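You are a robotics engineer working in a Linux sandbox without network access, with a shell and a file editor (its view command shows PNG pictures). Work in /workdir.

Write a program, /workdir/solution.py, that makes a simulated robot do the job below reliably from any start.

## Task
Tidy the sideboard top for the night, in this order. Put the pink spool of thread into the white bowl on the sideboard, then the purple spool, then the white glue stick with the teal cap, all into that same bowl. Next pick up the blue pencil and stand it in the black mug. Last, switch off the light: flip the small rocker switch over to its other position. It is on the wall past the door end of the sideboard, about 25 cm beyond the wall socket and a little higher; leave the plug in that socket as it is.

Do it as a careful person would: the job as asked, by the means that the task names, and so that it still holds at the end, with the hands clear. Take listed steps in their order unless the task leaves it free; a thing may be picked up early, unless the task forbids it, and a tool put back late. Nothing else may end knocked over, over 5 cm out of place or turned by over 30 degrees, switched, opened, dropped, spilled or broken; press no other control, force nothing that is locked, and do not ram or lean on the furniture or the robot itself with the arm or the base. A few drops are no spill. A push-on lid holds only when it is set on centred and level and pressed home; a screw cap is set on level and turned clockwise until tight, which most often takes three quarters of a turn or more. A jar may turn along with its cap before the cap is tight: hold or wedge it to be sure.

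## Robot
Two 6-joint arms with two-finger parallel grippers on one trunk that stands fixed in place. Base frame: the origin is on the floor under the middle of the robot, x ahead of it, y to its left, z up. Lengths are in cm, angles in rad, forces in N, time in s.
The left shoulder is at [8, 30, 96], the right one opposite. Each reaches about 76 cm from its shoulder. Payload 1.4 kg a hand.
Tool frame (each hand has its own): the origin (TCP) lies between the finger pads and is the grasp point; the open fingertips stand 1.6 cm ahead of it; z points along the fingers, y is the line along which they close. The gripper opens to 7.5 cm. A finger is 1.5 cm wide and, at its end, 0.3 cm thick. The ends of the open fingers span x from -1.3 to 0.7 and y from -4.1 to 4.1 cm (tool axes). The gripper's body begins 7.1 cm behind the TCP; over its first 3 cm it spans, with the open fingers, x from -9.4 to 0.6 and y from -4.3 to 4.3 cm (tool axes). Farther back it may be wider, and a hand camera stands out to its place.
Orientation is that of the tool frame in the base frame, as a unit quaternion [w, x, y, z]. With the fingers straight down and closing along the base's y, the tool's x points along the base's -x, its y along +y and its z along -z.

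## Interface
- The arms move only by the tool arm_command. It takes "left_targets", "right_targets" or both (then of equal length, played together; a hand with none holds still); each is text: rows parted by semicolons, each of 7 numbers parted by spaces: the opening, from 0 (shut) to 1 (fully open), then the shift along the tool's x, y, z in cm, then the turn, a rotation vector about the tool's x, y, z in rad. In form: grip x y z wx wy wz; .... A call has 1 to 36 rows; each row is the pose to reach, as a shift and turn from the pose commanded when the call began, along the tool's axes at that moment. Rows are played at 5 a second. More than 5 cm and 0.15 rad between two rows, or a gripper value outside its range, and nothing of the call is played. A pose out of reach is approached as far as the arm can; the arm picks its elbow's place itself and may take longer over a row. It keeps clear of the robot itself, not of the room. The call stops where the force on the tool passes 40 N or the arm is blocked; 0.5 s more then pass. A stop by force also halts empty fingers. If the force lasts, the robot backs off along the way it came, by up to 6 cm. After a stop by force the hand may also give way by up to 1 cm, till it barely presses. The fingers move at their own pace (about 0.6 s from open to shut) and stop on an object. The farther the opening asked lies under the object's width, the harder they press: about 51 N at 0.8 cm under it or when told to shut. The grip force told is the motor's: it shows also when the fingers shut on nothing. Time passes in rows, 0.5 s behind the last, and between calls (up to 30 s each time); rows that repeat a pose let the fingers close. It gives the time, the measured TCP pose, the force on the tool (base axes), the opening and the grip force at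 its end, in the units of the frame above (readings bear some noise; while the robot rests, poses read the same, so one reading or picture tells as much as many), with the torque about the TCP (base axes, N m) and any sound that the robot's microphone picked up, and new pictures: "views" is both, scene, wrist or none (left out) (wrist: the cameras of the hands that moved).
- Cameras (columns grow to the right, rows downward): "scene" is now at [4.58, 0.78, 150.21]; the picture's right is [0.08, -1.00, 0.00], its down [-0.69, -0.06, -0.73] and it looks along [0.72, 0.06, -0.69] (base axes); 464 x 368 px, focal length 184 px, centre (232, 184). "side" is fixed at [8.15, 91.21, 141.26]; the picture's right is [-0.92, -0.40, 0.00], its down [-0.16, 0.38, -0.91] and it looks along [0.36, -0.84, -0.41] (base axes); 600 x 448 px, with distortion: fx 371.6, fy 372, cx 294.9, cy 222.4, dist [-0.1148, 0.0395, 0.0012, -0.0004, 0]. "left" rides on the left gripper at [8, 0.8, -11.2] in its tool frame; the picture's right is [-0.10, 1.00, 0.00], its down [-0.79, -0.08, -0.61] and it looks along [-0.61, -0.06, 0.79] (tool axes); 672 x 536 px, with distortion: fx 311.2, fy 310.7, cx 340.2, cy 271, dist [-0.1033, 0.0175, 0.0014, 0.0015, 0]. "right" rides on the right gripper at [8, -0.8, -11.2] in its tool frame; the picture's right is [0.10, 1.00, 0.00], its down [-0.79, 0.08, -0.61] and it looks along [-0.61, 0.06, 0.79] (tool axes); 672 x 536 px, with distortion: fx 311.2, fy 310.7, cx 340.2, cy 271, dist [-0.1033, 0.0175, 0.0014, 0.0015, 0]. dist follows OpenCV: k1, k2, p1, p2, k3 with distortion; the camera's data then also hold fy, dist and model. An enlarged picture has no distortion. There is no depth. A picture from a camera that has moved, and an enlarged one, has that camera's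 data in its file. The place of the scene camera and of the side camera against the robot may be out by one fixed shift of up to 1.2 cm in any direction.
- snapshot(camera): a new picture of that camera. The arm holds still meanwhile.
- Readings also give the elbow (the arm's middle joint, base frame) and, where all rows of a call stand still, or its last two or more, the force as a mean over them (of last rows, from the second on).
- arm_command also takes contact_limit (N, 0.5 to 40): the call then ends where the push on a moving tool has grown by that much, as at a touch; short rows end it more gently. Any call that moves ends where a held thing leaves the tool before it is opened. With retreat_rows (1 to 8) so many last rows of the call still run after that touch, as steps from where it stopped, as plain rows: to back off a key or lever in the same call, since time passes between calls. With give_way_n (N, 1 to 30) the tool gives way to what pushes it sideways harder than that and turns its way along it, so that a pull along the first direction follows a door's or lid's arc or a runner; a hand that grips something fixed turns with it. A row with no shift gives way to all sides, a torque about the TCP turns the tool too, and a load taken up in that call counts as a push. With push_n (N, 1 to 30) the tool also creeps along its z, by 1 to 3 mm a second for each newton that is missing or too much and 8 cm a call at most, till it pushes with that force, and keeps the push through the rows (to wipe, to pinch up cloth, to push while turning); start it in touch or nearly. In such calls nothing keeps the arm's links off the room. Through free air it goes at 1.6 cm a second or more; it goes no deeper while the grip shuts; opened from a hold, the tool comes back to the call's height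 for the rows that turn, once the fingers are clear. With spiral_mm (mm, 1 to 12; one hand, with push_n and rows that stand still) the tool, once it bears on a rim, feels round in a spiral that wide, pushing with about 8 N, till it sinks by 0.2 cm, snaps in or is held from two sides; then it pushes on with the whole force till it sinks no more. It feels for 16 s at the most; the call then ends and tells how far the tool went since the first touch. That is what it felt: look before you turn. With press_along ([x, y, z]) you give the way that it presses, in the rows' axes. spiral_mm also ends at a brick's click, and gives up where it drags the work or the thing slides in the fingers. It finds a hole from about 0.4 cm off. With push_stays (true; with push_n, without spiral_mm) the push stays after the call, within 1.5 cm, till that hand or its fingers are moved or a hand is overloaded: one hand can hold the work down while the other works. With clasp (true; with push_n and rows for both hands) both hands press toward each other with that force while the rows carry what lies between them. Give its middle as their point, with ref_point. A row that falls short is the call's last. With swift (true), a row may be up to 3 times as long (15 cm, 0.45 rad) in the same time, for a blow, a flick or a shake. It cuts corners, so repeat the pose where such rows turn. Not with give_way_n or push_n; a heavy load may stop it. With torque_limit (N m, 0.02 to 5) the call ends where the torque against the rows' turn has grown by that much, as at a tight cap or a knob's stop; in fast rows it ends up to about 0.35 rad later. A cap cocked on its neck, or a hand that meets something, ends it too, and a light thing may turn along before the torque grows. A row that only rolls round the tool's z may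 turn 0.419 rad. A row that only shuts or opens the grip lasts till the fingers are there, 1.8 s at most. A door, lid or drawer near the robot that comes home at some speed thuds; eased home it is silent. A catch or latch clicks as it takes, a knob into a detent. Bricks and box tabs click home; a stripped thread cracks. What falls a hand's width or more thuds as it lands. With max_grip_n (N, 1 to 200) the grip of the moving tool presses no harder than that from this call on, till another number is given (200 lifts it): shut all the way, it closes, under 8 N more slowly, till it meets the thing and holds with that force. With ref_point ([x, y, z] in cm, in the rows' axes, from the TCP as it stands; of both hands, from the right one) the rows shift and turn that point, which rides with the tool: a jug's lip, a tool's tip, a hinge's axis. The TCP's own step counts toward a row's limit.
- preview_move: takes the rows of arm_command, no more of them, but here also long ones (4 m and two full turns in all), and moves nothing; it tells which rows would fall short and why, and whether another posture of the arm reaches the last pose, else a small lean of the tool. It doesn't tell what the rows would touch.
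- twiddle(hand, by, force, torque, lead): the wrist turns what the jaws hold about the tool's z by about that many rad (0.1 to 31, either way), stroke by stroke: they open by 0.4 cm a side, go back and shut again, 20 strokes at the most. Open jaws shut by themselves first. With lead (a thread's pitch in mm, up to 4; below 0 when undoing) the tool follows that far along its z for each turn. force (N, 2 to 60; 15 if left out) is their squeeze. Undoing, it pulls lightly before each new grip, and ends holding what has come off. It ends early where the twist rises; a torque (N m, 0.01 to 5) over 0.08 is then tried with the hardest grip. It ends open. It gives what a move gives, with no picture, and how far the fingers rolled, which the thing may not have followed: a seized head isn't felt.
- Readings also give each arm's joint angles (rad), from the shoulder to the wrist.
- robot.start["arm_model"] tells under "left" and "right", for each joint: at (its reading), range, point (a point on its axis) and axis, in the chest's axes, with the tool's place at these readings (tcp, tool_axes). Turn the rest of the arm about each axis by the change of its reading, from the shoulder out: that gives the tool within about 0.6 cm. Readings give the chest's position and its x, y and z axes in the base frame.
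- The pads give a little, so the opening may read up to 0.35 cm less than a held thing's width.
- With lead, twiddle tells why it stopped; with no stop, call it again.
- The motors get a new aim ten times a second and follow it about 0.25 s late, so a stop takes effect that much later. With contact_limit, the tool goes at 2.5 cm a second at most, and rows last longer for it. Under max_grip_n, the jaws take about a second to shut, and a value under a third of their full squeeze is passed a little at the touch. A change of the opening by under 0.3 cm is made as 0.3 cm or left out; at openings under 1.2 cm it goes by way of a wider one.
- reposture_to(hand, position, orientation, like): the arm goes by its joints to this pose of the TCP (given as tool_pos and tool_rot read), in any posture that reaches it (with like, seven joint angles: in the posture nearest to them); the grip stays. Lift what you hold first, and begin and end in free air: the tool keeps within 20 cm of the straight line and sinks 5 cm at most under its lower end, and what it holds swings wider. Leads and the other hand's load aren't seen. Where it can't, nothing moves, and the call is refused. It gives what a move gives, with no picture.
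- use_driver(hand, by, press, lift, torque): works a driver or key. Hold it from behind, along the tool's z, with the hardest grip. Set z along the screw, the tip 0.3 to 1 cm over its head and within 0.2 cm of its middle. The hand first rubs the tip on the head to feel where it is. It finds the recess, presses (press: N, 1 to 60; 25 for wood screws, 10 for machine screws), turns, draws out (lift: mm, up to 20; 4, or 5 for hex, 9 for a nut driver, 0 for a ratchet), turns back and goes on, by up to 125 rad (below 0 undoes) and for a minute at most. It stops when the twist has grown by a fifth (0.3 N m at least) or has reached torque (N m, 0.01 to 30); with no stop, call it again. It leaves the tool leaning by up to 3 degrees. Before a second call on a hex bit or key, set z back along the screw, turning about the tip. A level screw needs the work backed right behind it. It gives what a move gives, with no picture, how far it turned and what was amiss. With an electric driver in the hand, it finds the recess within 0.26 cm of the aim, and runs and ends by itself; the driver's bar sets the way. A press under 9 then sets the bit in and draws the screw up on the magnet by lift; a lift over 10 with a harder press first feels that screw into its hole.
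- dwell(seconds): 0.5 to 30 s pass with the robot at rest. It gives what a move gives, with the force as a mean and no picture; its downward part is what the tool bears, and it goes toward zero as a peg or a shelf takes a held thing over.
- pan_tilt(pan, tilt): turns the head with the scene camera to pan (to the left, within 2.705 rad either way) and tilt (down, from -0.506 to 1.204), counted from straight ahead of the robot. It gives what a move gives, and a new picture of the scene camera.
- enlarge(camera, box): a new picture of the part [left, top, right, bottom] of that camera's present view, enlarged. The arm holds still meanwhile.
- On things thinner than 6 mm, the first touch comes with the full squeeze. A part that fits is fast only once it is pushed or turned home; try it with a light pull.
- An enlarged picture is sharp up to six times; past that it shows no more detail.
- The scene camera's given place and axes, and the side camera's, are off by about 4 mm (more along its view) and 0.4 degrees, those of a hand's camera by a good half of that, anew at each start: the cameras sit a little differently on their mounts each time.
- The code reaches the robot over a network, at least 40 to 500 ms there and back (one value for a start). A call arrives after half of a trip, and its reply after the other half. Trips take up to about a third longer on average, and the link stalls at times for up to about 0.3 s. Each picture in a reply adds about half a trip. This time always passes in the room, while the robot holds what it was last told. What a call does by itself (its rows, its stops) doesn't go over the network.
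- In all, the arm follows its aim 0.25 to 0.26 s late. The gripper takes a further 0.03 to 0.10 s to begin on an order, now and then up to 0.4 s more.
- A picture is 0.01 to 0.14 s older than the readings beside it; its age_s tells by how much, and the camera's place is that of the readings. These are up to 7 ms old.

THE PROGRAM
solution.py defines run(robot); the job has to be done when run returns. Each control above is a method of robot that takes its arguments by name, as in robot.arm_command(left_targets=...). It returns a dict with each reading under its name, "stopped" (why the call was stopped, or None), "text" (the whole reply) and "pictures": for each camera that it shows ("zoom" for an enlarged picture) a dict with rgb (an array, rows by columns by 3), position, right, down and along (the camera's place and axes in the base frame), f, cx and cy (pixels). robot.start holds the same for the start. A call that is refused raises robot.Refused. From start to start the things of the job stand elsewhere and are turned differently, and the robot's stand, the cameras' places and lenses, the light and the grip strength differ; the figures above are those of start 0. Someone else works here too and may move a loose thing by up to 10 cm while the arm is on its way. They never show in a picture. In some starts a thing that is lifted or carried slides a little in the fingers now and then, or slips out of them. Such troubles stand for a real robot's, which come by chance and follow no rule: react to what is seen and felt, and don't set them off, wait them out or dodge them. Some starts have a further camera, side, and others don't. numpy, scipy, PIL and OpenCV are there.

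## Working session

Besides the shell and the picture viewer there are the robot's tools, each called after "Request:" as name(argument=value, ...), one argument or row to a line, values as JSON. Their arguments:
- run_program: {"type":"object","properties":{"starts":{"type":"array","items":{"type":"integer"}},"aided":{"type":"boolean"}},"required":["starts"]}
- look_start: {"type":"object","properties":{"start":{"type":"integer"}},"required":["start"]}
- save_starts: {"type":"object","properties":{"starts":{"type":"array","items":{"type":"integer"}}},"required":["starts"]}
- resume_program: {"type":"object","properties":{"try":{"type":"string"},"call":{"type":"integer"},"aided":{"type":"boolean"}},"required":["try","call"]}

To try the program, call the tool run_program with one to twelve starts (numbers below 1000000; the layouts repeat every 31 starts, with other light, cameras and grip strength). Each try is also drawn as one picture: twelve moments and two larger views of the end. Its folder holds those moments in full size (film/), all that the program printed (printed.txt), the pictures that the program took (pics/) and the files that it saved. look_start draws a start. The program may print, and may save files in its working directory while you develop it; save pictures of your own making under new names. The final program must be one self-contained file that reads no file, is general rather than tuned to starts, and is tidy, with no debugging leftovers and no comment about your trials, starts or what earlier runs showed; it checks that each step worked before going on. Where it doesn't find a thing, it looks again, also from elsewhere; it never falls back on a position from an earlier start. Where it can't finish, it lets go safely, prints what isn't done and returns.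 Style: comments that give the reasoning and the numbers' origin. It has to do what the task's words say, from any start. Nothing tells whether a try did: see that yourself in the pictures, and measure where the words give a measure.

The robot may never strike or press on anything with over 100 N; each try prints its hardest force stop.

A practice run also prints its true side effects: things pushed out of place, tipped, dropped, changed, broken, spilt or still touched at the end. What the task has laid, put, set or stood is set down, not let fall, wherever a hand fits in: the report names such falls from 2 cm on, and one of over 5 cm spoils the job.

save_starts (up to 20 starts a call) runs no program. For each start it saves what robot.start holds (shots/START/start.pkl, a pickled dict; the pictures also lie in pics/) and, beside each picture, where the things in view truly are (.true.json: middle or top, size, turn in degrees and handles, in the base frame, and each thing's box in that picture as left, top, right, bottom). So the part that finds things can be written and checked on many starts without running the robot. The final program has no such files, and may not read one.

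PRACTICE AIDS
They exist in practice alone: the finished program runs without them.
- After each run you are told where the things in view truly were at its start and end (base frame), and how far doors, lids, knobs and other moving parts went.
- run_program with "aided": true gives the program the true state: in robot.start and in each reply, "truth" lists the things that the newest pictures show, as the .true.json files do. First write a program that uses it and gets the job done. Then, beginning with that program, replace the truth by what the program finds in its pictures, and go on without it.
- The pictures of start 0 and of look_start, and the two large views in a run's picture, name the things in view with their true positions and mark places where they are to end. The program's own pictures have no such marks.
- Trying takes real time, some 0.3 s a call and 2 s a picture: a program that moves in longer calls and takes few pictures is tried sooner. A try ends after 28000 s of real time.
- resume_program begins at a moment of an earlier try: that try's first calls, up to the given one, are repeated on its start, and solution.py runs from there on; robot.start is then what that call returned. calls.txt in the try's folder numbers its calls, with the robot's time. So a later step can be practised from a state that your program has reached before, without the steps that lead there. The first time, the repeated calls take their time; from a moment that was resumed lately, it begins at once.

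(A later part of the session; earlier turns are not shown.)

Request:
run_program(
  starts=[0],
  aided=true,
)

```text
start 0: the program ran to its end; ended at 334 s after 175 calls; force stops 0; side effects: none; picture: runs/006_start0/film.png
truly, at the start (base frame, cm): thread spool middle [53.6, -0.1, 82.1], turned 79.0 degrees; finished blue flower bowl middle [43.3, 19.5, 83.0], turned 2.0 degrees; thread spool middle [41.4, -0.7, 82.1], turned 61.0 degrees; glue stick middle [33.9, 0.4, 84.8], turned -77.0 degrees; pencil middle [38.1, 35.9, 80.4], turned -53.0 degrees; mug middle [61.7, 41.0, 84.7], turned 82.0 degrees; light switch rocker middle [73.4, -30.0, 119.3], turned to 7.0 degrees (shut -7.0, open 7.0); iron heat dial middle [63.8, 14.5, 88.5], turned to 0.0 degrees (shut 0.0, open 270.0); iron middle [63.8, 16.0, 88.2], turned -90.0 degrees; silicone iron rest middle [63.8, 16.0, 80.3], turned -90.0 degrees; iron cord middle [65.8, -7.7, 73.8]; gift card middle [42.8, 67.0, 80.2], its own corners [[39.5, 73.6, 80.0], [38.6, 60.9, 80.0], [46.1, 60.4, 80.0], [47.0, 73.1, 80.0]], 100% lying open; ink pad middle [62.8, 64.0, 80.8], turned -90.0 degrees; top sideboard drawer middle [47.2, 62.0, 63.0], slid to 0.0 (shut 0.0, open 30.8); iron plug middle [73.8, -6.0, 104.0], turned -90.0 degrees
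truly, at the end (base frame, cm): thread spool middle [46.3, 19.2, 82.6], turned 85.0 degrees; finished blue flower bowl middle [43.4, 19.1, 83.0], turned 4.0 degrees; thread spool middle [44.5, 21.5, 82.6], turned 87.0 degrees; glue stick middle [43.2, 19.3, 82.4], turned 43.0 degrees; pencil middle [63.2, 39.0, 87.8], turned -176.0 degrees; mug middle [61.6, 40.9, 84.7], turned 82.0 degrees; light switch rocker middle [73.4, -30.0, 119.3], turned to -7.0 degrees (shut -7.0, open 7.0); gift card middle [42.8, 67.0, 80.2], its own corners [[39.5, 73.6, 80.0], [38.6, 60.9, 80.0], [46.1, 60.4, 80.0], [47.0, 73.1, 80.0]], 100% lying open; ink pad middle [62.8, 64.0, 80.8], turned -90.0 degrees
truly, parts that move: light switch rocker turns from -7 (shut) to 7 (open) degrees: 7 at the start, -7 to 7 on the way, -7 at the end; iron heat dial turns from 0 (shut) to 270 (open) degrees: 0 at the start, 0 to 0 on the way, 0 at the end; top sideboard drawer slides from 0 (shut) to 308 (open) mm: 0 at the start, 0 to 0 on the way, 0 at the end; right sideboard door turns from 0 (shut) to 108 (open) degrees: 0 at the start, 0 to 0 on the way, 0 at the end
Setback with the pencil: the pencil met something on its way into the mug
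All done.
```

View /workdir/runs/006_start0/film.png

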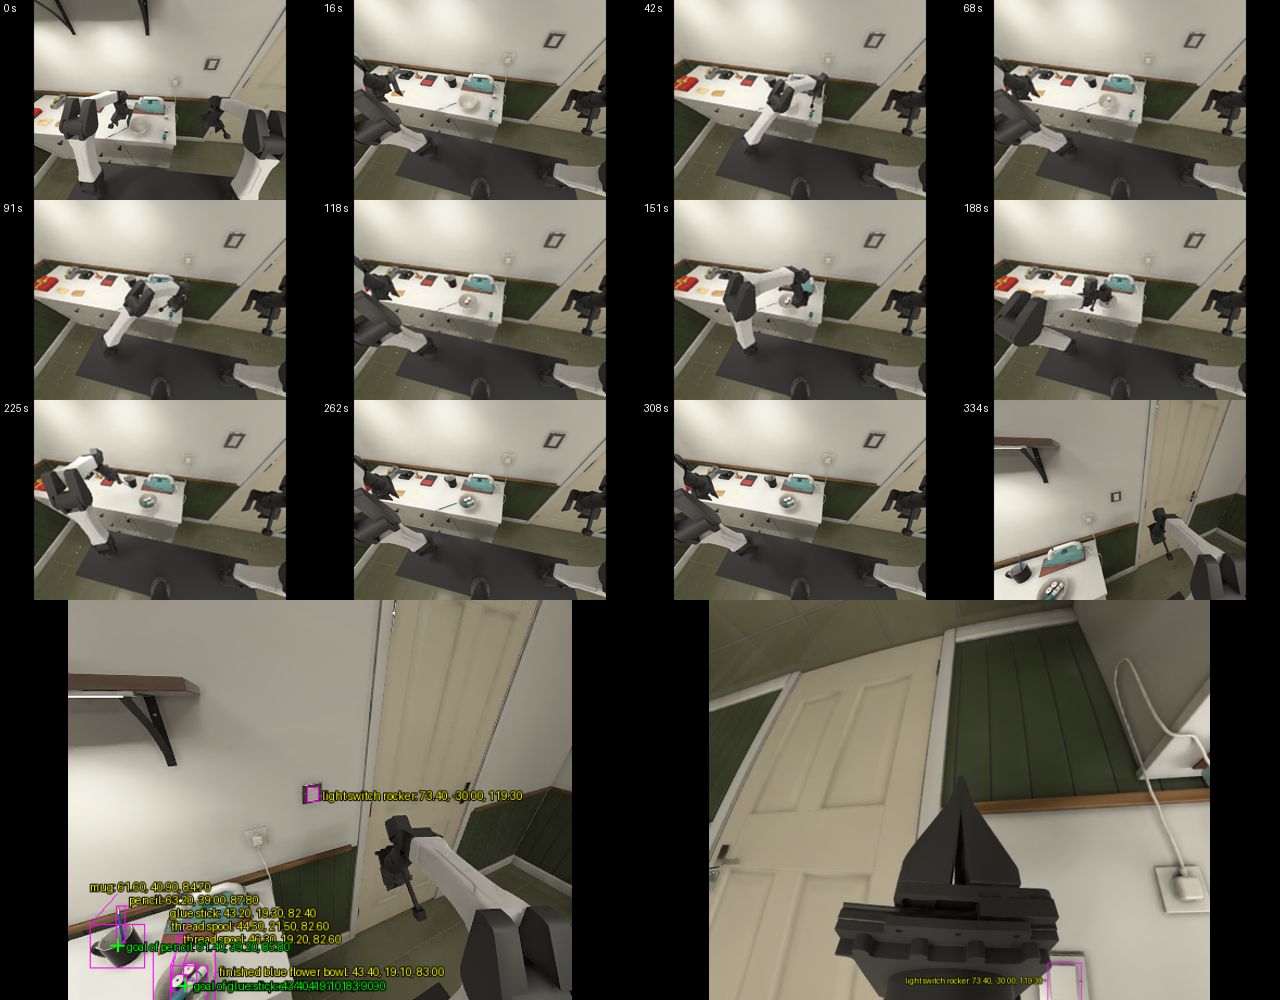

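```bash
cd /workdir; cut -c1-210 runs/006_start0/trace.txt | head -175
```

```text
[  1 t=   2.5]    l rows=9 pos=[39.79 30.32 98.36] F=[-4.  0. -3.] open=7.5 gf=0.1   
[  2 t=   2.5]    snapshot {'camera': 'left'}
[  2 t=   2.5] look twist=[-1.88  0.77 -1.75] yt(2, -1) (0.2s)
[  3 t=   6.2]    l rows=12 pos=[ 25.06  54.99 105.08] F=[3. 2. 3.] open=7.5 gf=0.0   
[  4 t=   8.7]    r rows=9 pos=[ 39.66 -29.89  97.99] F=[-0.  0. -2.] open=7.5 gf=0.0   
[  5 t=   8.7]    snapshot {'camera': 'right'}
[  5 t=   8.7] look twist=[-0.24 -2.16 -6.76] yt(7, 1) (0.2s)
[  6 t=  11.5]    r rows=8 pos=[ 35.97 -40.05 101.26] F=[-1.  1. -1.] open=7.5 gf=0.0   
[  7 t=  13.0]    pan_tilt {'pan': -0.4, 'tilt': 0.45}
[  8 t=  13.0]    enlarge {'camera': 'scene', 'box': [145, 127, 282, 239]}
[  8 t=  13.0] switch: [ 77.   -30.91 119.07] ax[1. 0. 0.] s0.85 err[ 3.6  -0.91 -0.23] (0.2s)
[  9 t=  13.0]    enlarge {'camera': 'scene', 'box': [205, 158, 241, 197]}
[  9 t=  13.0] switch: [ 74.97 -30.15 120.14] ax[1. 0. 0.] s0.86 err[ 1.57 -0.15  0.84] (0.2s)
[  9 t=  13.0] switch: [ 74.97 -30.15 120.14] ax[1. 0. 0.] s0.86 err[ 1.57 -0.15  0.84] lean=0.629683870790252 (0.4s)
[  9 t=  13.0] ======== pink spool
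[ 10 t=  15.8]    pan_tilt {'pan': 0.2, 'tilt': 0.95}
[ 11 t=  15.8]    enlarge {'camera': 'scene', 'box': [185, 142, 323, 256]}
[ 12 t=  15.8]    enlarge {'camera': 'scene', 'box': [106, 134, 247, 238]}
[ 12 t=  15.8] survey missing=[]
              bowl: [45.   19.8  83.05] ax[0. 0. 1.] s0.85 err[1.7  0.3  0.05]
              mug: [62.7  39.75 84.75] ax[0. 0. 1.] s0.66 err[1.24 0.6  0.05]
              pink spool: [55.51  0.04 82.15] ax[0. 0. 1.] s0.93 err[1.91 0.14 0.05]
              purple spool: [43.04 -0.56 82.15] ax[0. 0. 1.] s0.85 err[1.64 0.14 0.05]
              glue stick: [35.45  0.58 84.85] ax[0. 0. 1.] s0.96 err[1.55 0.18 0.05]
              pencil: [39.49 36.13 80.4 ] ax[ 0.61 -0.79  0.  ] s1.00 err[1.39 0.23 0.  ]
              floor 80.00 bias [0. 0. 0.] (0.5s)
[ 12 t=  15.8] plan_grasp left [55.21  0.04 82.9 ] yt(0, 30) $0.27 (2.7s)
[ 12 t=  15.8] travel left [55.21  0.04 89.9 ] yt(0, 30)
[ 13 t=  25.6]    l rows=26 pos=[55.39  0.08 89.59] F=[ 9. -6.  1.] open=5.21 gf=0.1   
[ 14 t=  25.6]    snapshot {'camera': 'left'}
[ 14 t=  25.6] look twist=[-2.39  0.16 -1.17] yt(0, 31) (0.1s)
[ 15 t=  25.6]    enlarge {'camera': 'left', 'box': [239, 27, 371, 195]}
[ 15 t=  25.6] size_up pink spool: [53.39 -0.5  82.68] ax[0. 0. 1.] s0.95 err[-0.21 -0.4   0.58] from pink spool: [53.78 -0.55 82.15] ax[0. 0. 1.] s0.95 err[ 0.18 -0.45  0.05] (0.0s)
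[ 15 t=  25.6] inspect
              bowl: [42.88 19.26 83.58] ax[0. 0. 1.] s0.85 err[-0.42 -0.24  0.58]
              mug: [60.58 39.21 85.28] ax[0. 0. 1.] s0.66 err[-0.88  0.07  0.58]
              pink spool: [53.39 -0.5  82.68] ax[0. 0. 1.] s0.95 err[-0.21 -0.4   0.58]
              purple spool: [40.92 -1.1  82.68] ax[0. 0. 1.] s0.85 err[-0.48 -0.4   0.58]
              glue stick: [33.33  0.04 85.38] ax[0. 0. 1.] s0.96 err[-0.57 -0.36  0.58]
              pencil: [37.37 35.59 80.93] ax[ 0.61 -0.79  0.  ] s1.00 err[-0.73 -0.31  0.53]
              floor 80.53 bias [-2.12 -0.54  0.53] (0.3s)
[ 15 t=  25.6] plan_grasp left [53.09 -0.5  83.43] yt(0, 30) $-1.24 (0.7s)
[ 15 t=  25.6] travel left [53.09 -0.5  90.43] yt(0, 30)
[ 16 t=  28.9]    l rows=5 pos=[53.08 -0.47 91.6 ] F=[-6.  5.  1.] open=5.21 gf=0.1   
[ 17 t=  28.9]    snapshot {'camera': 'left'}
[ 17 t=  28.9] look twist=[-2.35 -0.09 -1.2 ] yt(0, 31) (0.1s)
[ 18 t=  28.9]    enlarge {'camera': 'left', 'box': [271, 41, 384, 187]}
[ 18 t=  28.9] size_up pink spool: [53.37 -0.51 82.56] ax[0. 0. 1.] s0.95 err[-0.23 -0.41  0.46] from pink spool: [53.23 -0.48 82.68] ax[0. 0. 1.] s0.97 err[-0.37 -0.38  0.58] (0.0s)
[ 18 t=  28.9] inspect
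              bowl: [42.86 19.25 83.46] ax[0. 0. 1.] s0.85 err[-0.44 -0.25  0.46]
              mug: [60.56 39.2  85.16] ax[0. 0. 1.] s0.66 err[-0.89  0.06  0.46]
              pink spool: [53.37 -0.51 82.56] ax[0. 0. 1.] s0.95 err[-0.23 -0.41  0.46]
              purple spool: [40.9  -1.11 82.56] ax[0. 0. 1.] s0.85 err[-0.5  -0.41  0.46]
              glue stick: [33.32  0.03 85.26] ax[0. 0. 1.] s0.96 err[-0.58 -0.37  0.46]
              pencil: [37.35 35.58 80.81] ax[ 0.61 -0.79  0.  ] s1.00 err[-0.75 -0.32  0.41]
              floor 80.41 bias [-2.14 -0.55  0.41] (0.2s)
[ 18 t=  28.9] plan_grasp left [53.07 -0.51 83.31] yt(0, 30) $-1.24 (0.7s)
[ 18 t=  28.9] descend left [53.07 -0.51 83.31] yt(0, 30) $-1.24
[ 19 t=  32.0]    l rows=4 pos=[53.02 -0.29 88.83] F=[-12.   8.  -3.] open=5.21 gf=0.1   
[ 20 t=  33.8]    l rows=5 pos=[53.16 -0.52 85.78] F=[-2.  2.  0.] open=5.21 gf=0.0   
[ 21 t=  33.8]    snapshot {'camera': 'left'}
[ 21 t=  33.8] look twist=[-2.42 -0.04 -1.22] yt(0, 30) (0.1s)
[ 22 t=  35.9]    l rows=5 pos=[52.63 -0.55 83.05] F=[ 4. -4.  2.] open=5.21 gf=0.1   
[ 23 t=  37.2]    l rows=3 pos=[52.78 -0.45 83.09] F=[-2.  2. -1.] open=5.21 gf=0.1   
[ 24 t=  38.5]    l rows=3 pos=[53.13 -0.67 83.52] F=[ 0. -1. -2.] open=5.21 gf=0.1   
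[ 25 t=  39.9]    l rows=3 pos=[53.05 -0.55 83.46] F=[-4.  3. -1.] open=5.21 gf=0.1   
[ 26 t=  41.2]    l rows=3 pos=[53.1  -0.55 83.68] F=[-4.  4.  0.] open=5.21 gf=0.0   
[ 27 t=  42.5]    l rows=3 pos=[53.05 -0.55 83.46] F=[ 2. -2.  1.] open=5.21 gf=0.1   
[ 28 t=  44.4]    l rows=4 pos=[53.06 -0.54 83.46] F=[-2.  1.  1.] open=2.59 gf=51.1   
[ 29 t=  46.7]    l rows=8 pos=[52.78 -0.32 89.03] F=[-2.  2. -2.] open=2.59 gf=50.8   
[ 29 t=  46.7] descend -> True held=('pink spool', Thing(centre=array([0.25, 0.  , 0.89]), axis=array([-0.5 , -0.  , -0.87]), score=1.0)) (0.2s)
[ 29 t=  46.7] place
[ 29 t=  46.7] travel left [44.98 19.23 92.21] yt(4, 40)
[ 30 t=  50.6]    l rows=14 pos=[44.94 19.2  92.44] F=[ 5. -2.  1.] open=2.59 gf=51.0   
[ 31 t=  50.6]    snapshot {'camera': 'left'}
[ 31 t=  50.6] look twist=[-1.6   0.67 -1.13] yt(3, 40) (0.1s)
[ 31 t=  50.6] confirm 0.15 bowl: [43.01 19.25 83.46] ax[0. 0. 1.] s0.85 err[-0.29 -0.25  0.46] (0.1s)
[ 32 t=  52.4]    l rows=3 pos=[45.34 19.09 92.15] F=[-0.  0.  2.] open=2.59 gf=50.9   
[ 33 t=  53.7]    l rows=3 pos=[45.18 19.41 91.41] F=[ 2. -1.  2.] open=2.59 gf=50.6   
[ 34 t=  57.0]    l rows=10 pos=[45.15 19.21 85.46] F=[ 1. -0.  3.] open=2.59 gf=51.2 {'contact_limit': 12}  
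[ 35 t=  58.7]    l rows=5 pos=[45.08 19.17 84.63] F=[ 0. -0.  1.] open=2.59 gf=51.1 {'contact_limit': 12}  
[ 36 t=  60.4]    l rows=4 pos=[45.02 19.17 84.5 ] F=[-1.  0.  2.] open=3.79 gf=0.1   
[ 37 t=  63.0]    l rows=9 pos=[44.79 19.32 91.2 ] F=[ 1. -1. -2.] open=3.79 gf=0.1   
[ 38 t=  64.3]    l rows=3 pos=[44.96 19.23 92.42] F=[ 1. -0. -2.] open=3.79 gf=0.1   
[ 39 t=  68.4]    l rows=17 pos=[ 25.03  55.08 104.82] F=[ 0. -3. -4.] open=3.79 gf=0.2   
[ 40 t=  69.6]    pan_tilt {'pan': 0.2, 'tilt': 0.95}
[ 41 t=  69.6]    enlarge {'camera': 'scene', 'box': [186, 140, 321, 250]}
[ 42 t=  69.6]    enlarge {'camera': 'scene', 'box': [108, 132, 247, 233]}
[ 42 t=  69.6] survey missing=[]
              bowl: [42.9  19.2  83.46] ax[0. 0. 1.] s0.83 err[-0.4  -0.3   0.46]
              mug: [61.05 38.85 85.16] ax[0. 0. 1.] s0.69 err[-0.41 -0.29  0.46]
              pink spool: [45.42 19.15 83.46] ax[0. 0. 1.] s1.00 err[-0.88 -0.35  0.86]
              purple spool: [40.95 -1.13 82.56] ax[0. 0. 1.] s0.84 err[-0.45 -0.43  0.46]
              glue stick: [33.33  0.01 85.26] ax[0. 0. 1.] s0.94 err[-0.57 -0.39  0.46]
              pencil: [37.33 35.62 80.81] ax[ 0.61 -0.79 -0.  ] s1.00 err[-0.77 -0.28  0.41]
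              floor 80.41 bias [-2.14 -0.55  0.41] (0.6s)
[ 42 t=  69.6] put_away pink spool -> True (6.5s)
[ 42 t=  69.6] ======== purple spool
[ 42 t=  69.6] plan_grasp left [40.72 -0.94 83.31] yt(-40, 10) $0.90 (3.5s)
[ 42 t=  69.6] travel left [40.72 -0.94 90.31] yt(-40, 10)
[ 43 t=  79.9]    l rows=24 pos=[40.82 -0.72 91.11] F=[-1.  2.  1.] open=5.19 gf=0.0   
[ 44 t=  79.9]    snapshot {'camera': 'left'}
[ 44 t=  79.9] look twist=[-2.39  1.33 -1.74] yt(-40, 10) (0.1s)
[ 45 t=  79.9]    enlarge {'camera': 'left', 'box': [270, 98, 396, 240]}
[ 45 t=  79.9] size_up purple spool: [41.09 -1.19 82.38] ax[0. 0. 1.] s0.96 err[-0.31 -0.49  0.28] from purple spool: [41.01 -1.1  82.56] ax[0. 0. 1.] s0.95 err[-0.39 -0.4   0.46] (0.0s)
[ 45 t=  79.9] inspect
              bowl: [43.1  19.16 83.28] ax[0. 0. 1.] s0.83 err[-0.2  -0.34  0.28]
              mug: [61.25 38.81 84.98] ax[0. 0. 1.] s0.69 err[-0.2  -0.34  0.28]
              pink spool: [45.62 19.11 83.28] ax[0. 0. 1.] s1.00 err[-0.68 -0.39  0.68]
              purple spool: [41.09 -1.19 82.38] ax[0. 0. 1.] s0.96 err[-0.31 -0.49  0.28]
              glue stick: [33.6  -0.02 85.08] ax[0. 0. 1.] s0.95 err[-0.3  -0.42  0.28]
              pencil: [37.53 35.58 80.63] ax[ 0.61 -0.79 -0.  ] s1.00 err[-0.57 -0.32  0.23]
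              floor 80.23 bias [-1.94 -0.59  0.23] (0.3s)
[ 45 t=  79.9] plan_grasp left [40.86 -0.99 83.13] yt(-40, 10) $-0.60 (0.7s)
[ 45 t=  79.9] descend left [40.86 -0.99 83.13] yt(-40, 10) $-0.60
[ 46 t=  83.0]    l rows=4 pos=[40.85 -1.07 89.29] F=[1. 0. 2.] open=5.19 gf=0.0   
[ 47 t=  84.7]    l rows=5 pos=[40.94 -1.17 85.78] F=[ 0. -0.  2.] open=5.19 gf=0.0   
[ 48 t=  84.7]    snapshot {'camera': 'left'}
[ 48 t=  84.7] look twist=[-2.4   1.37 -1.47] yt(-40, 10) (0.1s)
[ 49 t=  86.8]    l rows=5 pos=[40.82 -1.   83.33] F=[-2.  1.  1.] open=5.19 gf=0.1   
[ 50 t=  88.2]    l rows=3 pos=[40.81 -0.82 82.85] F=[ 1. -1.  1.] open=5.19 gf=0.1   
[ 51 t=  89.5]    l rows=3 pos=[40.9  -0.78 82.77] F=[-1. -1.  1.] open=5.19 gf=0.0   
[ 52 t=  90.8]    l rows=3 pos=[40.77 -0.64 82.93] F=[-4.  3.  0.] open=5.19 gf=0.1   
[ 53 t=  92.1]    l rows=3 pos=[40.88 -0.78 83.06] F=[-2.  1. -1.] open=5.19 gf=0.1   
[ 54 t=  93.8]    l rows=4 pos=[40.9  -0.77 83.18] F=[-3.  3. -0.] open=2.53 gf=50.6   
[ 55 t=  96.3]    l rows=8 pos=[40.93 -0.86 89.32] F=[-0. -0. -1.] open=2.53 gf=50.5   
[ 55 t=  96.3] descend -> True held=('purple spool', Thing(centre=array([-0.25, -0.  ,  0.73]), axis=array([-0.17, -0.  , -0.99]), score=1.0)) (0.1s)
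[ 55 t=  96.3] place
[ 55 t=  96.3] travel left [41.93 20.51 91.79] yt(-16, 20)
[ 56 t= 100.1]    l rows=14 pos=[41.83 20.22 92.18] F=[ 5. -1.  2.] open=2.53 gf=50.5   
[ 57 t= 100.1]    snapshot {'camera': 'left'}
[ 57 t= 100.1] look twist=[-1.57  1.41 -1.44] yt(-17, 20) (0.1s)
[ 57 t= 100.1] confirm 0.15 bowl: [43.25 19.16 83.28] ax[0. 0. 1.] s0.83 err[-0.05 -0.34  0.28] (0.1s)
[ 58 t= 101.9]    l rows=3 pos=[42.24 20.48 91.5 ] F=[ 0. -0.  1.] open=2.53 gf=51.0   
[ 59 t= 103.2]    l rows=3 pos=[42.02 20.58 90.97] F=[-1.  0.  1.] open=2.53 gf=50.8   
[ 60 t= 106.5]    l rows=10 pos=[42.17 20.46 85.27] F=[0. 0. 1.] open=2.53 gf=50.8 {'contact_limit': 12}  
[ 61 t= 108.2]    l rows=5 pos=[42.07 20.45 84.21] F=[ 1. -0.  1.] open=2.53 gf=50.8 {'contact_limit': 12}  
[ 62 t= 109.9]    l rows=4 pos=[42.03 20.49 84.03] F=[-2.  0.  1.] open=3.83 gf=0.1   
[ 63 t= 112.4]    l rows=9 pos=[41.97 20.56 90.9 ] F=[-1.  0. -2.] open=3.83 gf=0.1   
[ 64 t= 113.7]    l rows=3 pos=[41.92 20.63 92.16] F=[ 0.  0. -2.] open=3.83 gf=0.1   
[ 65 t= 117.6]    l rows=16 pos=[ 25.08  54.91 105.14] F=[ 1. -2. -3.] open=3.83 gf=0.0   
[ 66 t= 118.8]    pan_tilt {'pan': 0.2, 'tilt': 0.95}
[ 67 t= 118.8]    enlarge {'camera': 'scene', 'box': [186, 140, 321, 250]}
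[ 68 t= 118.8]    enlarge {'camera': 'scene', 'box': [108, 132, 247, 233]}
[ 68 t= 118.8] survey missing=[]
              bowl: [43.05 19.2  83.28] ax[0. 0. 1.] s0.86 err[-0.25 -0.3   0.28]
              mug: [60.9  39.15 84.98] ax[0. 0. 1.] s0.67 err[-0.56  0.    0.28]
              pink spool: [45.66 18.82 83.28] ax[0. 0. 1.] s1.00 err[-0.64 -0.68  0.68]
              purple spool: [42.55 19.82 83.28] ax[0. 0. 1.] s1.00 err[-0.65 -0.48  0.68]
              glue stick: [33.52 -0.03 85.08] ax[0. 0. 1.] s0.94 err[-0.38 -0.43  0.28]
              pencil: [37.55 35.55 80.63] ax[ 0.61 -0.79 -0.  ] s1.00 err[-0.55 -0.35  0.23]
              floor 80.23 bias [-1.94 -0.59  0.23] (0.5s)
[ 68 t= 118.8] put_away purple spool -> True (5.7s)
[ 68 t= 118.8] ======== glue stick
[ 68 t= 118.8] plan_grasp left [33.33  0.2  85.73] yt(-50, 50) $2.98 (4.9s)
[ 68 t= 118.8] travel left [33.33  0.2  92.73] yt(-50, 50)
[ 69 t= 130.7]    l rows=25 pos=[33.01  0.13 93.24] F=[-1.  4.  0.] open=4.94 gf=0.0   
[ 70 t= 130.7]    snapshot {'camera': 'left'}
[ 70 t= 130.7] look twist=[-1.65  1.77 -1.45] yt(-50, 50) (0.1s)
[ 71 t= 130.7]    enlarge {'camera': 'left', 'box': [260, 56, 416, 220]}
[ 71 t= 130.7] size_up glue stick: [33.89 -0.76 84.94] ax[0. 0. 1.] s0.95 err[-0.01 -1.16  0.14] from glue stick: [33.78 -0.55 85.08] ax[0. 0. 1.] s0.94 err[-0.12 -0.95  0.28] (0.2s)
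[ 71 t= 130.7] inspect
              bowl: [43.41 18.47 83.14] ax[0. 0. 1.] s0.86 err[ 0.11 -1.03  0.14]
              mug: [61.26 38.42 84.84] ax[0. 0. 1.] s0.67 err[-0.19 -0.73  0.14]
              pink spool: [46.02 18.09 83.14] ax[0. 0. 1.] s1.00 err[-0.28 -1.41  0.54]
              purple spool: [42.91 19.09 83.14] ax[0. 0. 1.] s1.00 err[-0.29 -1.21  0.54]
              glue stick: [33.89 -0.76 84.94] ax[0. 0. 1.] s0.95 err[-0.01 -1.16  0.14]
              pencil: [37.91 34.82 80.49] ax[ 0.61 -0.79 -0.  ] s1.00 err[-0.19 -1.08  0.09]
              floor 80.09 bias [-1.57 -1.32  0.09] (0.4s)
[ 71 t= 130.7] plan_grasp left [33.69 -0.53 85.59] yt(-50, 50) $1.50 (5.0s)
[ 71 t= 130.7] descend left [33.69 -0.53 85.59] yt(-50, 50) $1.50
[ 72 t= 138.2]    l rows=4 pos=[33.43 -0.35 90.97] F=[-3.  3.  0.] open=4.94 gf=0.0   
[ 73 t= 139.7]    l rows=4 pos=[33.83 -0.72 88.45] F=[-1.  0.  2.] open=4.94 gf=0.1   
[ 74 t= 141.1]    l rows=3 pos=[33.71 -0.58 88.15] F=[-0.  0.  3.] open=4.94 gf=0.1   
[ 75 t= 141.1]    snapshot {'camera': 'left'}
```

```bash
cd /workdir; cut -c1-200 runs/006_start0/trace.txt | tail -n +176 | grep -v '^     ' | grep -v 'snapshot\|enlarge\|pan_tilt'
```

```text
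[ 75 t= 141.1] look twist=[-1.48  1.65 -1.39] yt(-50, 51) (0.1s)
[ 75 t= 141.1] descend -> False held=None (0.4s)
[ 76 t= 143.5]    l rows=5 pos=[33.51 -0.33 91.5 ] F=[ 1. -2. -4.] open=4.94 gf=0.1   
[ 76 t= 143.5] plan_grasp left [37.43  9.29 85.59] yt(-100, 20) $2.65 (4.3s)
[ 76 t= 143.5] travel left [37.43  9.29 92.59] yt(-100, 20)
[ 77 t= 151.1]    l rows=13 pos=[37.45  9.2  93.34] F=[-5.  2. -2.] open=4.94 gf=0.0   
[ 78 t= 151.1] look twist=[ 0.63  2.72 -1.98] yt(-100, 19) (0.1s)
[ 79 t= 151.1] size_up glue stick: [33.8  -0.17 84.68] ax[0. 0. 1.] s0.96 err[-0.1  -0.57 -0.12] from glue stick: [33.96  0.25 84.94] ax[0. 0. 1.] s0.96 err[ 0.06 -0.15  0.14] (0.1s)
[ 79 t= 151.1] inspect
[ 79 t= 151.1] plan_grasp left [33.85  0.13 85.33] yt(-100, 20) $1.63 (5.1s)
[ 79 t= 151.1] travel left [33.85  0.13 92.33] yt(-100, 20)
[ 80 t= 159.0]    l rows=6 pos=[33.96  0.28 92.56] F=[-2.  2.  1.] open=4.94 gf=0.1   
[ 81 t= 159.0] look twist=[-0.01  2.94 -2.11] yt(-100, 20) (0.1s)
[ 82 t= 159.0] size_up glue stick: [33.58 -0.3  84.97] ax[0. 0. 1.] s0.97 err[-0.32 -0.7   0.17] from glue stick: [33.51 -0.57 84.68] ax[0. 0. 1.] s0.97 err[-0.39 -0.97 -0.12] (0.1s)
[ 82 t= 159.0] inspect
[ 82 t= 159.0] plan_grasp left [33.63 -0.01 85.62] yt(-100, 20) $1.62 (5.0s)
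[ 82 t= 159.0] descend left [33.63 -0.01 85.62] yt(-100, 20) $1.62
[ 83 t= 166.2]    l rows=3 pos=[33.77 -0.18 91.89] F=[1. 0. 2.] open=4.94 gf=0.1   
[ 84 t= 167.9]    l rows=5 pos=[33.61 -0.07 88.12] F=[1. 0. 2.] open=4.94 gf=0.1   
[ 85 t= 167.9] look twist=[-0.08  2.92 -2.12] yt(-100, 20) (0.1s)
[ 86 t= 170.1]    l rows=5 pos=[33.65  0.07 85.83] F=[-0.  0.  2.] open=4.94 gf=0.1   
[ 87 t= 171.6]    l rows=3 pos=[33.58  0.13 85.46] F=[ 3. -2.  1.] open=4.94 gf=0.0   
[ 88 t= 172.9]    l rows=3 pos=[33.58  0.18 85.43] F=[-0.  0. -0.] open=4.94 gf=0.0   
[ 89 t= 174.2]    l rows=3 pos=[33.61  0.28 85.41] F=[-2.  0.  0.] open=4.94 gf=0.0   
[ 90 t= 175.5]    l rows=3 pos=[33.75  0.09 85.52] F=[ 3. -4.  0.] open=4.94 gf=0.1   
[ 91 t= 177.3]    l rows=4 pos=[33.75  0.11 85.51] F=[ 1. -1.  0.] open=2.34 gf=51.2   
[ 92 t= 179.6]    l rows=8 pos=[33.45  0.31 91.83] F=[ 1.  1. -2.] open=2.34 gf=51.3   
[ 92 t= 179.6] descend -> True held=('glue stick', Thing(centre=array([-0.07, -0.  ,  0.61]), axis=array([-0.34,  0.  , -0.94]), score=1.0)) (0.2s)
[ 92 t= 179.6] place
[ 92 t= 179.6] travel left [41.49 16.51 93.46] yt(-37, 60)
[ 93 t= 184.6]    l rows=19 pos=[41.55 16.28 93.69] F=[-2. -1. -2.] open=2.34 gf=50.9   
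[ 94 t= 184.6] look twist=[-0.77  1.84 -2.12] yt(-37, 61) (0.1s)
[ 94 t= 184.6] confirm 0.76 bowl: [43.94 18.49 83.17] ax[0. 0. 1.] s0.86 err[ 0.64 -1.01  0.17] (0.1s)
[ 95 t= 186.4]    l rows=3 pos=[41.82 16.63 92.72] F=[-3. -0.  0.] open=2.34 gf=51.7   
[ 96 t= 187.7]    l rows=3 pos=[42.41 16.69 92.84] F=[-5. -1. -1.] open=2.34 gf=51.3   
[ 97 t= 190.9]    l rows=10 pos=[42.81 16.69 87.63] F=[ 0. -0.  3.] open=2.34 gf=50.8 {'contact_limit': 12}  
[ 98 t= 192.8]    l rows=6 pos=[42.34 16.75 86.52] F=[-0.  1.  4.] open=2.34 gf=50.5 {'contact_limit': 12}  
[ 99 t= 194.6]    l rows=4 pos=[42.27 16.77 86.36] F=[0. 1. 2.] open=3.54 gf=0.1   
[100 t= 196.9]    l rows=8 pos=[42.12 16.61 92.68] F=[ 2. -0. -4.] open=3.54 gf=0.1   
[101 t= 201.2]    l rows=18 pos=[ 25.35  54.71 105.27] F=[ 2. -1. -0.] open=3.54 gf=0.1   
[104 t= 202.4] survey missing=[]
[104 t= 202.4] put_away glue stick -> True (26.8s)
[104 t= 202.4] ======== pencil
[104 t= 202.4] plan_grasp left [35.48 37.56 81.88] yt(128, -20) $0.55 (0.2s)
[104 t= 202.4] travel left [35.48 37.56 88.88] yt(128, -20)
[105 t= 207.9]    l rows=18 pos=[35.42 38.07 89.25] F=[3. 2. 2.] open=3.24 gf=0.1   
[106 t= 207.9] look twist=[-0.76 -1.84 -1.94] yt(128, -16) (0.1s)
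[106 t= 207.9] inspect
[106 t= 207.9] plan_grasp left [36.1  38.92 82.56] yt(127, -20) $-0.98 (0.2s)
[106 t= 207.9] descend left [36.1  38.92 82.56] yt(127, -20) $-0.98
[107 t= 210.1]    l rows=4 pos=[35.84 38.41 88.36] F=[-2. -3.  0.] open=3.24 gf=0.0   
[108 t= 211.8]    l rows=5 pos=[36.53 39.3  85.38] F=[-0. -2.  2.] open=3.24 gf=0.1   
[109 t= 213.1]    l rows=3 pos=[36.13 38.94 84.97] F=[ 0. -1.  1.] open=3.24 gf=0.0   
[110 t= 213.1] look twist=[-1.39 -1.77 -2.01] yt(126, -20) (0.1s)
[111 t= 215.1]    l rows=4 pos=[35.95 39.09 83.73] F=[ 0. -1.  2.] open=3.24 gf=0.1   
[112 t= 217.0]    l rows=6 pos=[36.04 39.2  82.17] F=[1. 1. 2.] open=3.24 gf=0.0 {'contact_limit': 10}  
[113 t= 218.7]    l rows=4 pos=[36.01 39.08 82.17] F=[1. 0. 2.] open=0.57 gf=50.8   
[114 t= 221.2]    l rows=9 pos=[35.79 38.71 88.72] F=[-1. -0. -3.] open=0.57 gf=51.1   
[114 t= 221.2] descend -> True held=('pencil', Thing(centre=array([2.91, 0.  , 2.52]), axis=array([0.94, 0.  , 0.35]), score=1.0)) (0.1s)
[114 t= 221.2] place
[114 t= 221.2] travel left [ 63.74  39.58 104.95] yt(9, 55)
[115 t= 225.4]    l rows=17 pos=[49.55 41.63 97.97] F=[-4. -2. -3.] open=0.57 gf=51.1   
[116 t= 229.5]    l rows=17 pos=[ 63.61  39.7  106.01] F=[-12.  -1.  -5.] open=0.55 gf=50.9   
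[117 t= 229.5] look twist=[-0.82 -1.64 -2.64] yt(10, 55) (0.1s)
[119 t= 231.1] confirm 0.00 mug: [61.91 39.27 85.55] ax[0. 0. 1.] s0.68 err[0.46 0.13 0.85] (0.1s)
[120 t= 233.1]    l rows=4 pos=[ 63.85  39.76 104.55] F=[1. 1. 2.] open=0.55 gf=50.6   
[121 t= 234.4]    l rows=3 pos=[ 63.7   39.53 103.12] F=[4. 2. 2.] open=0.55 gf=50.8   
[122 t= 235.7]    l rows=3 pos=[ 63.76  39.58 103.8 ] F=[-9. -2. -5.] open=0.55 gf=50.4   
[123 t= 237.0]    l rows=3 pos=[ 63.87  39.59 103.92] F=[-0.  0. -0.] open=0.55 gf=50.9   
[124 t= 238.4]    l rows=14 pos=[ 63.87  39.56 103.55] F=[-4. -1. -3.] open=0.55 gf=51.0 {'contact_limit': 12} STOP stopped in row 3 (left hand): the force on the tool changed by as much as was asked;
[125 t= 239.7]    l rows=3 pos=[ 63.81  39.61 104.65] F=[-6. -1. -5.] open=0.55 gf=50.5   
[125 t= 239.7] SETBACK place the pencil met something on its way into the mug
[125 t= 239.7] travel left [36.1  38.92 89.56] yt(127, -20)
[126 t= 243.9]    l rows=17 pos=[49.83 41.34 97.61] F=[ 0. -0.  1.] open=0.55 gf=50.8   
[127 t= 248.0]    l rows=17 pos=[36.31 39.17 90.23] F=[-2. -3.  1.] open=0.55 gf=51.2   
[128 t= 252.0]    l rows=12 pos=[35.89 38.93 82.51] F=[ 1. -0.  2.] open=0.55 gf=50.8 {'contact_limit': 12}  
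[129 t= 253.7]    l rows=4 pos=[35.85 38.89 82.4 ] F=[-2.  0.  2.] open=2.95 gf=0.0   
[130 t= 256.0]    l rows=8 pos=[35.94 38.78 88.9 ] F=[ 1.  0. -2.] open=2.95 gf=0.0   
[131 t= 260.3]    l rows=18 pos=[ 24.94  54.88 104.88] F=[ 2. -0. -0.] open=2.95 gf=0.1   
[134 t= 261.5] survey missing=[]
[134 t= 261.5] plan_grasp left [36.11 38.82 82.56] yt(126, -20) $0.51 (0.2s)
[134 t= 261.5] travel left [36.11 38.82 89.56] yt(126, -20)
[135 t= 266.9]    l rows=18 pos=[36.02 39.47 90.19] F=[-1.  0.  2.] open=3.25 gf=0.1   
[136 t= 266.9] look twist=[-1.27 -1.75 -2.19] yt(126, -19) (0.1s)
[136 t= 266.9] inspect
[136 t= 266.9] plan_grasp left [36.03 38.87 82.74] yt(125, -20) $-1.00 (0.2s)
[136 t= 266.9] descend left [36.03 38.87 82.74] yt(125, -20) $-1.00
[137 t= 269.1]    l rows=4 pos=[36.   38.83 88.79] F=[-1. -1.  1.] open=3.25 gf=0.0   
[138 t= 270.8]    l rows=5 pos=[36.   38.81 85.09] F=[-0.  1.  2.] open=3.25 gf=0.0   
[139 t= 270.8] look twist=[-1.24 -1.75 -2.16] yt(125, -20) (0.1s)
[140 t= 272.7]    l rows=4 pos=[36.1  38.9  83.94] F=[-1.  0.  3.] open=3.25 gf=0.1   
[141 t= 274.0]    l rows=3 pos=[35.99 38.74 83.74] F=[-1.  1.  0.] open=3.25 gf=0.1   
[142 t= 275.9]    l rows=6 pos=[36.09 38.83 82.31] F=[-3.  0.  1.] open=3.25 gf=0.1 {'contact_limit': 10}  
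[143 t= 277.6]    l rows=4 pos=[36.1  38.85 82.3 ] F=[0. 2. 2.] open=0.58 gf=51.3   
[144 t= 280.1]    l rows=9 pos=[35.7  38.48 88.9 ] F=[ 0. -0. -2.] open=0.58 gf=50.7   
[144 t= 280.1] descend -> True held=('pencil', Thing(centre=array([2.85, 0.  , 2.49]), axis=array([ 0.94, -0.  ,  0.34]), score=1.0)) (0.1s)
[144 t= 280.1] place
[144 t= 280.1] travel left [ 63.18  39.93 105.05] yt(10, 55)
[145 t= 284.3]    l rows=17 pos=[49.05 41.26 97.78] F=[-8. -3. -3.] open=0.53 gf=50.9   
[146 t= 288.4]    l rows=17 pos=[ 62.86  39.93 106.56] F=[-0.  0.  1.] open=0.55 gf=51.6   
[147 t= 288.4] look twist=[-0.08 -1.58 -2.75] yt(9, 56) (0.1s)
[149 t= 290.0] confirm 0.54 mug: [61.83 39.31 85.73] ax[0. 0. 1.] s0.69 err[0.38 0.17 1.03] (0.1s)
[150 t= 291.9]    l rows=4 pos=[ 63.58  39.61 104.16] F=[5. 1. 3.] open=0.55 gf=50.7   
[151 t= 296.5]    l rows=14 pos=[64.83 39.84 95.55] F=[-1.  0.  3.] open=0.54 gf=51.4 {'contact_limit': 12}  
[152 t= 298.4]    l rows=6 pos=[64.75 39.9  94.26] F=[1. 1. 2.] open=0.54 gf=51.3 {'contact_limit': 12}  
[153 t= 300.1]    l rows=4 pos=[64.83 39.89 94.1 ] F=[0. 1. 2.] open=3.04 gf=0.1   
[154 t= 302.6]    l rows=9 pos=[60.39 39.   98.16] F=[6. 2. 0.] open=3.04 gf=0.0   
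[155 t= 306.5]    l rows=16 pos=[ 24.73  54.76 105.29] F=[ 0. -2. -3.] open=3.04 gf=0.1   
[158 t= 307.7] survey missing=[]
[158 t= 307.7] put_away pencil -> True (2.2s)
[160 t= 310.2] switch: [ 76.44 -31.28 119.71] ax[1. 0. 0.] s0.84 err[ 3.04 -1.28  0.41] (0.1s)
[161 t= 310.2] switch: [ 73.56 -30.21 121.12] ax[1. 0. 0.] s0.87 err[ 0.16 -0.21  1.82] (0.1s)
[161 t= 310.2] switch: [ 73.56 -30.21 121.12] ax[1. 0. 0.] s0.87 err[ 0.16 -0.21  1.82] lean=0.706288775389674 (0.3s)
[161 t= 310.2] press
[161 t= 310.2] travel right [ 59.56 -30.21 122.12] yt(0, 75)
[162 t= 314.6]    r rows=13 pos=[ 59.28 -30.75 122.46] F=[-6. -1. -5.] open=0.0 gf=39.4   
[163 t= 314.6] look twist=[-0.04 -1.8  -6.92] yt(-1, 75) (0.1s)
[164 t= 314.6] switch: [ 75.4  -29.65 118.87] ax[1. 0. 0.] s0.88 err[ 2.    0.35 -0.43] (0.3s)
[165 t= 317.8]    r rows=7 pos=[ 67.91 -29.48 121.18] F=[1. 0. 4.] open=0.0 gf=39.2   
[166 t= 319.3]    r rows=4 pos=[ 70.32 -29.54 120.17] F=[-7. -0. -3.] open=0.0 gf=39.5   
[167 t= 320.6]    r rows=3 pos=[ 70.28 -29.62 120.05] F=[-4.  1. -2.] open=0.0 gf=39.4   
[168 t= 321.9]    r rows=3 pos=[ 70.24 -29.49 119.97] F=[-9. -1. -5.] open=0.0 gf=39.4   
[169 t= 323.2]    r rows=3 pos=[ 70.2  -29.73 120.51] F=[-2.  1. -0.] open=0.0 gf=39.3   
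[170 t= 326.1]    r rows=11 pos=[ 72.62 -29.58 121.45] F=[2. 0. 3.] open=0.0 gf=39.3 {'contact_limit': 18} STOP stopped in row 11 (right hand): the force on the tool changed by as much as was asked; t
[171 t= 328.8]    r rows=10 pos=[ 62.54 -29.65 119.89] F=[ 5. -0.  2.] open=0.0 gf=39.1   
[172 t= 332.3]    r rows=14 pos=[ 36.35 -40.12 100.95] F=[ 5. -1.  1.] open=0.0 gf=39.5   
[174 t= 333.5] switch: [ 76.87 -31.43 119.51] ax[1. 0. 0.] s0.83 err[ 3.47 -1.43  0.21] (0.2s)
[175 t= 333.5] switch: [ 73.37 -30.21 121.24] ax[1. 0. 0.] s0.87 err[-0.03 -0.21  1.94] (0.2s)
[175 t= 333.5] switch: [ 73.37 -30.21 121.24] ax[1. 0. 0.] s0.87 err[-0.03 -0.21  1.94] lean=-0.8635567333737405 (0.4s)
[175 t= 333.5] END
```

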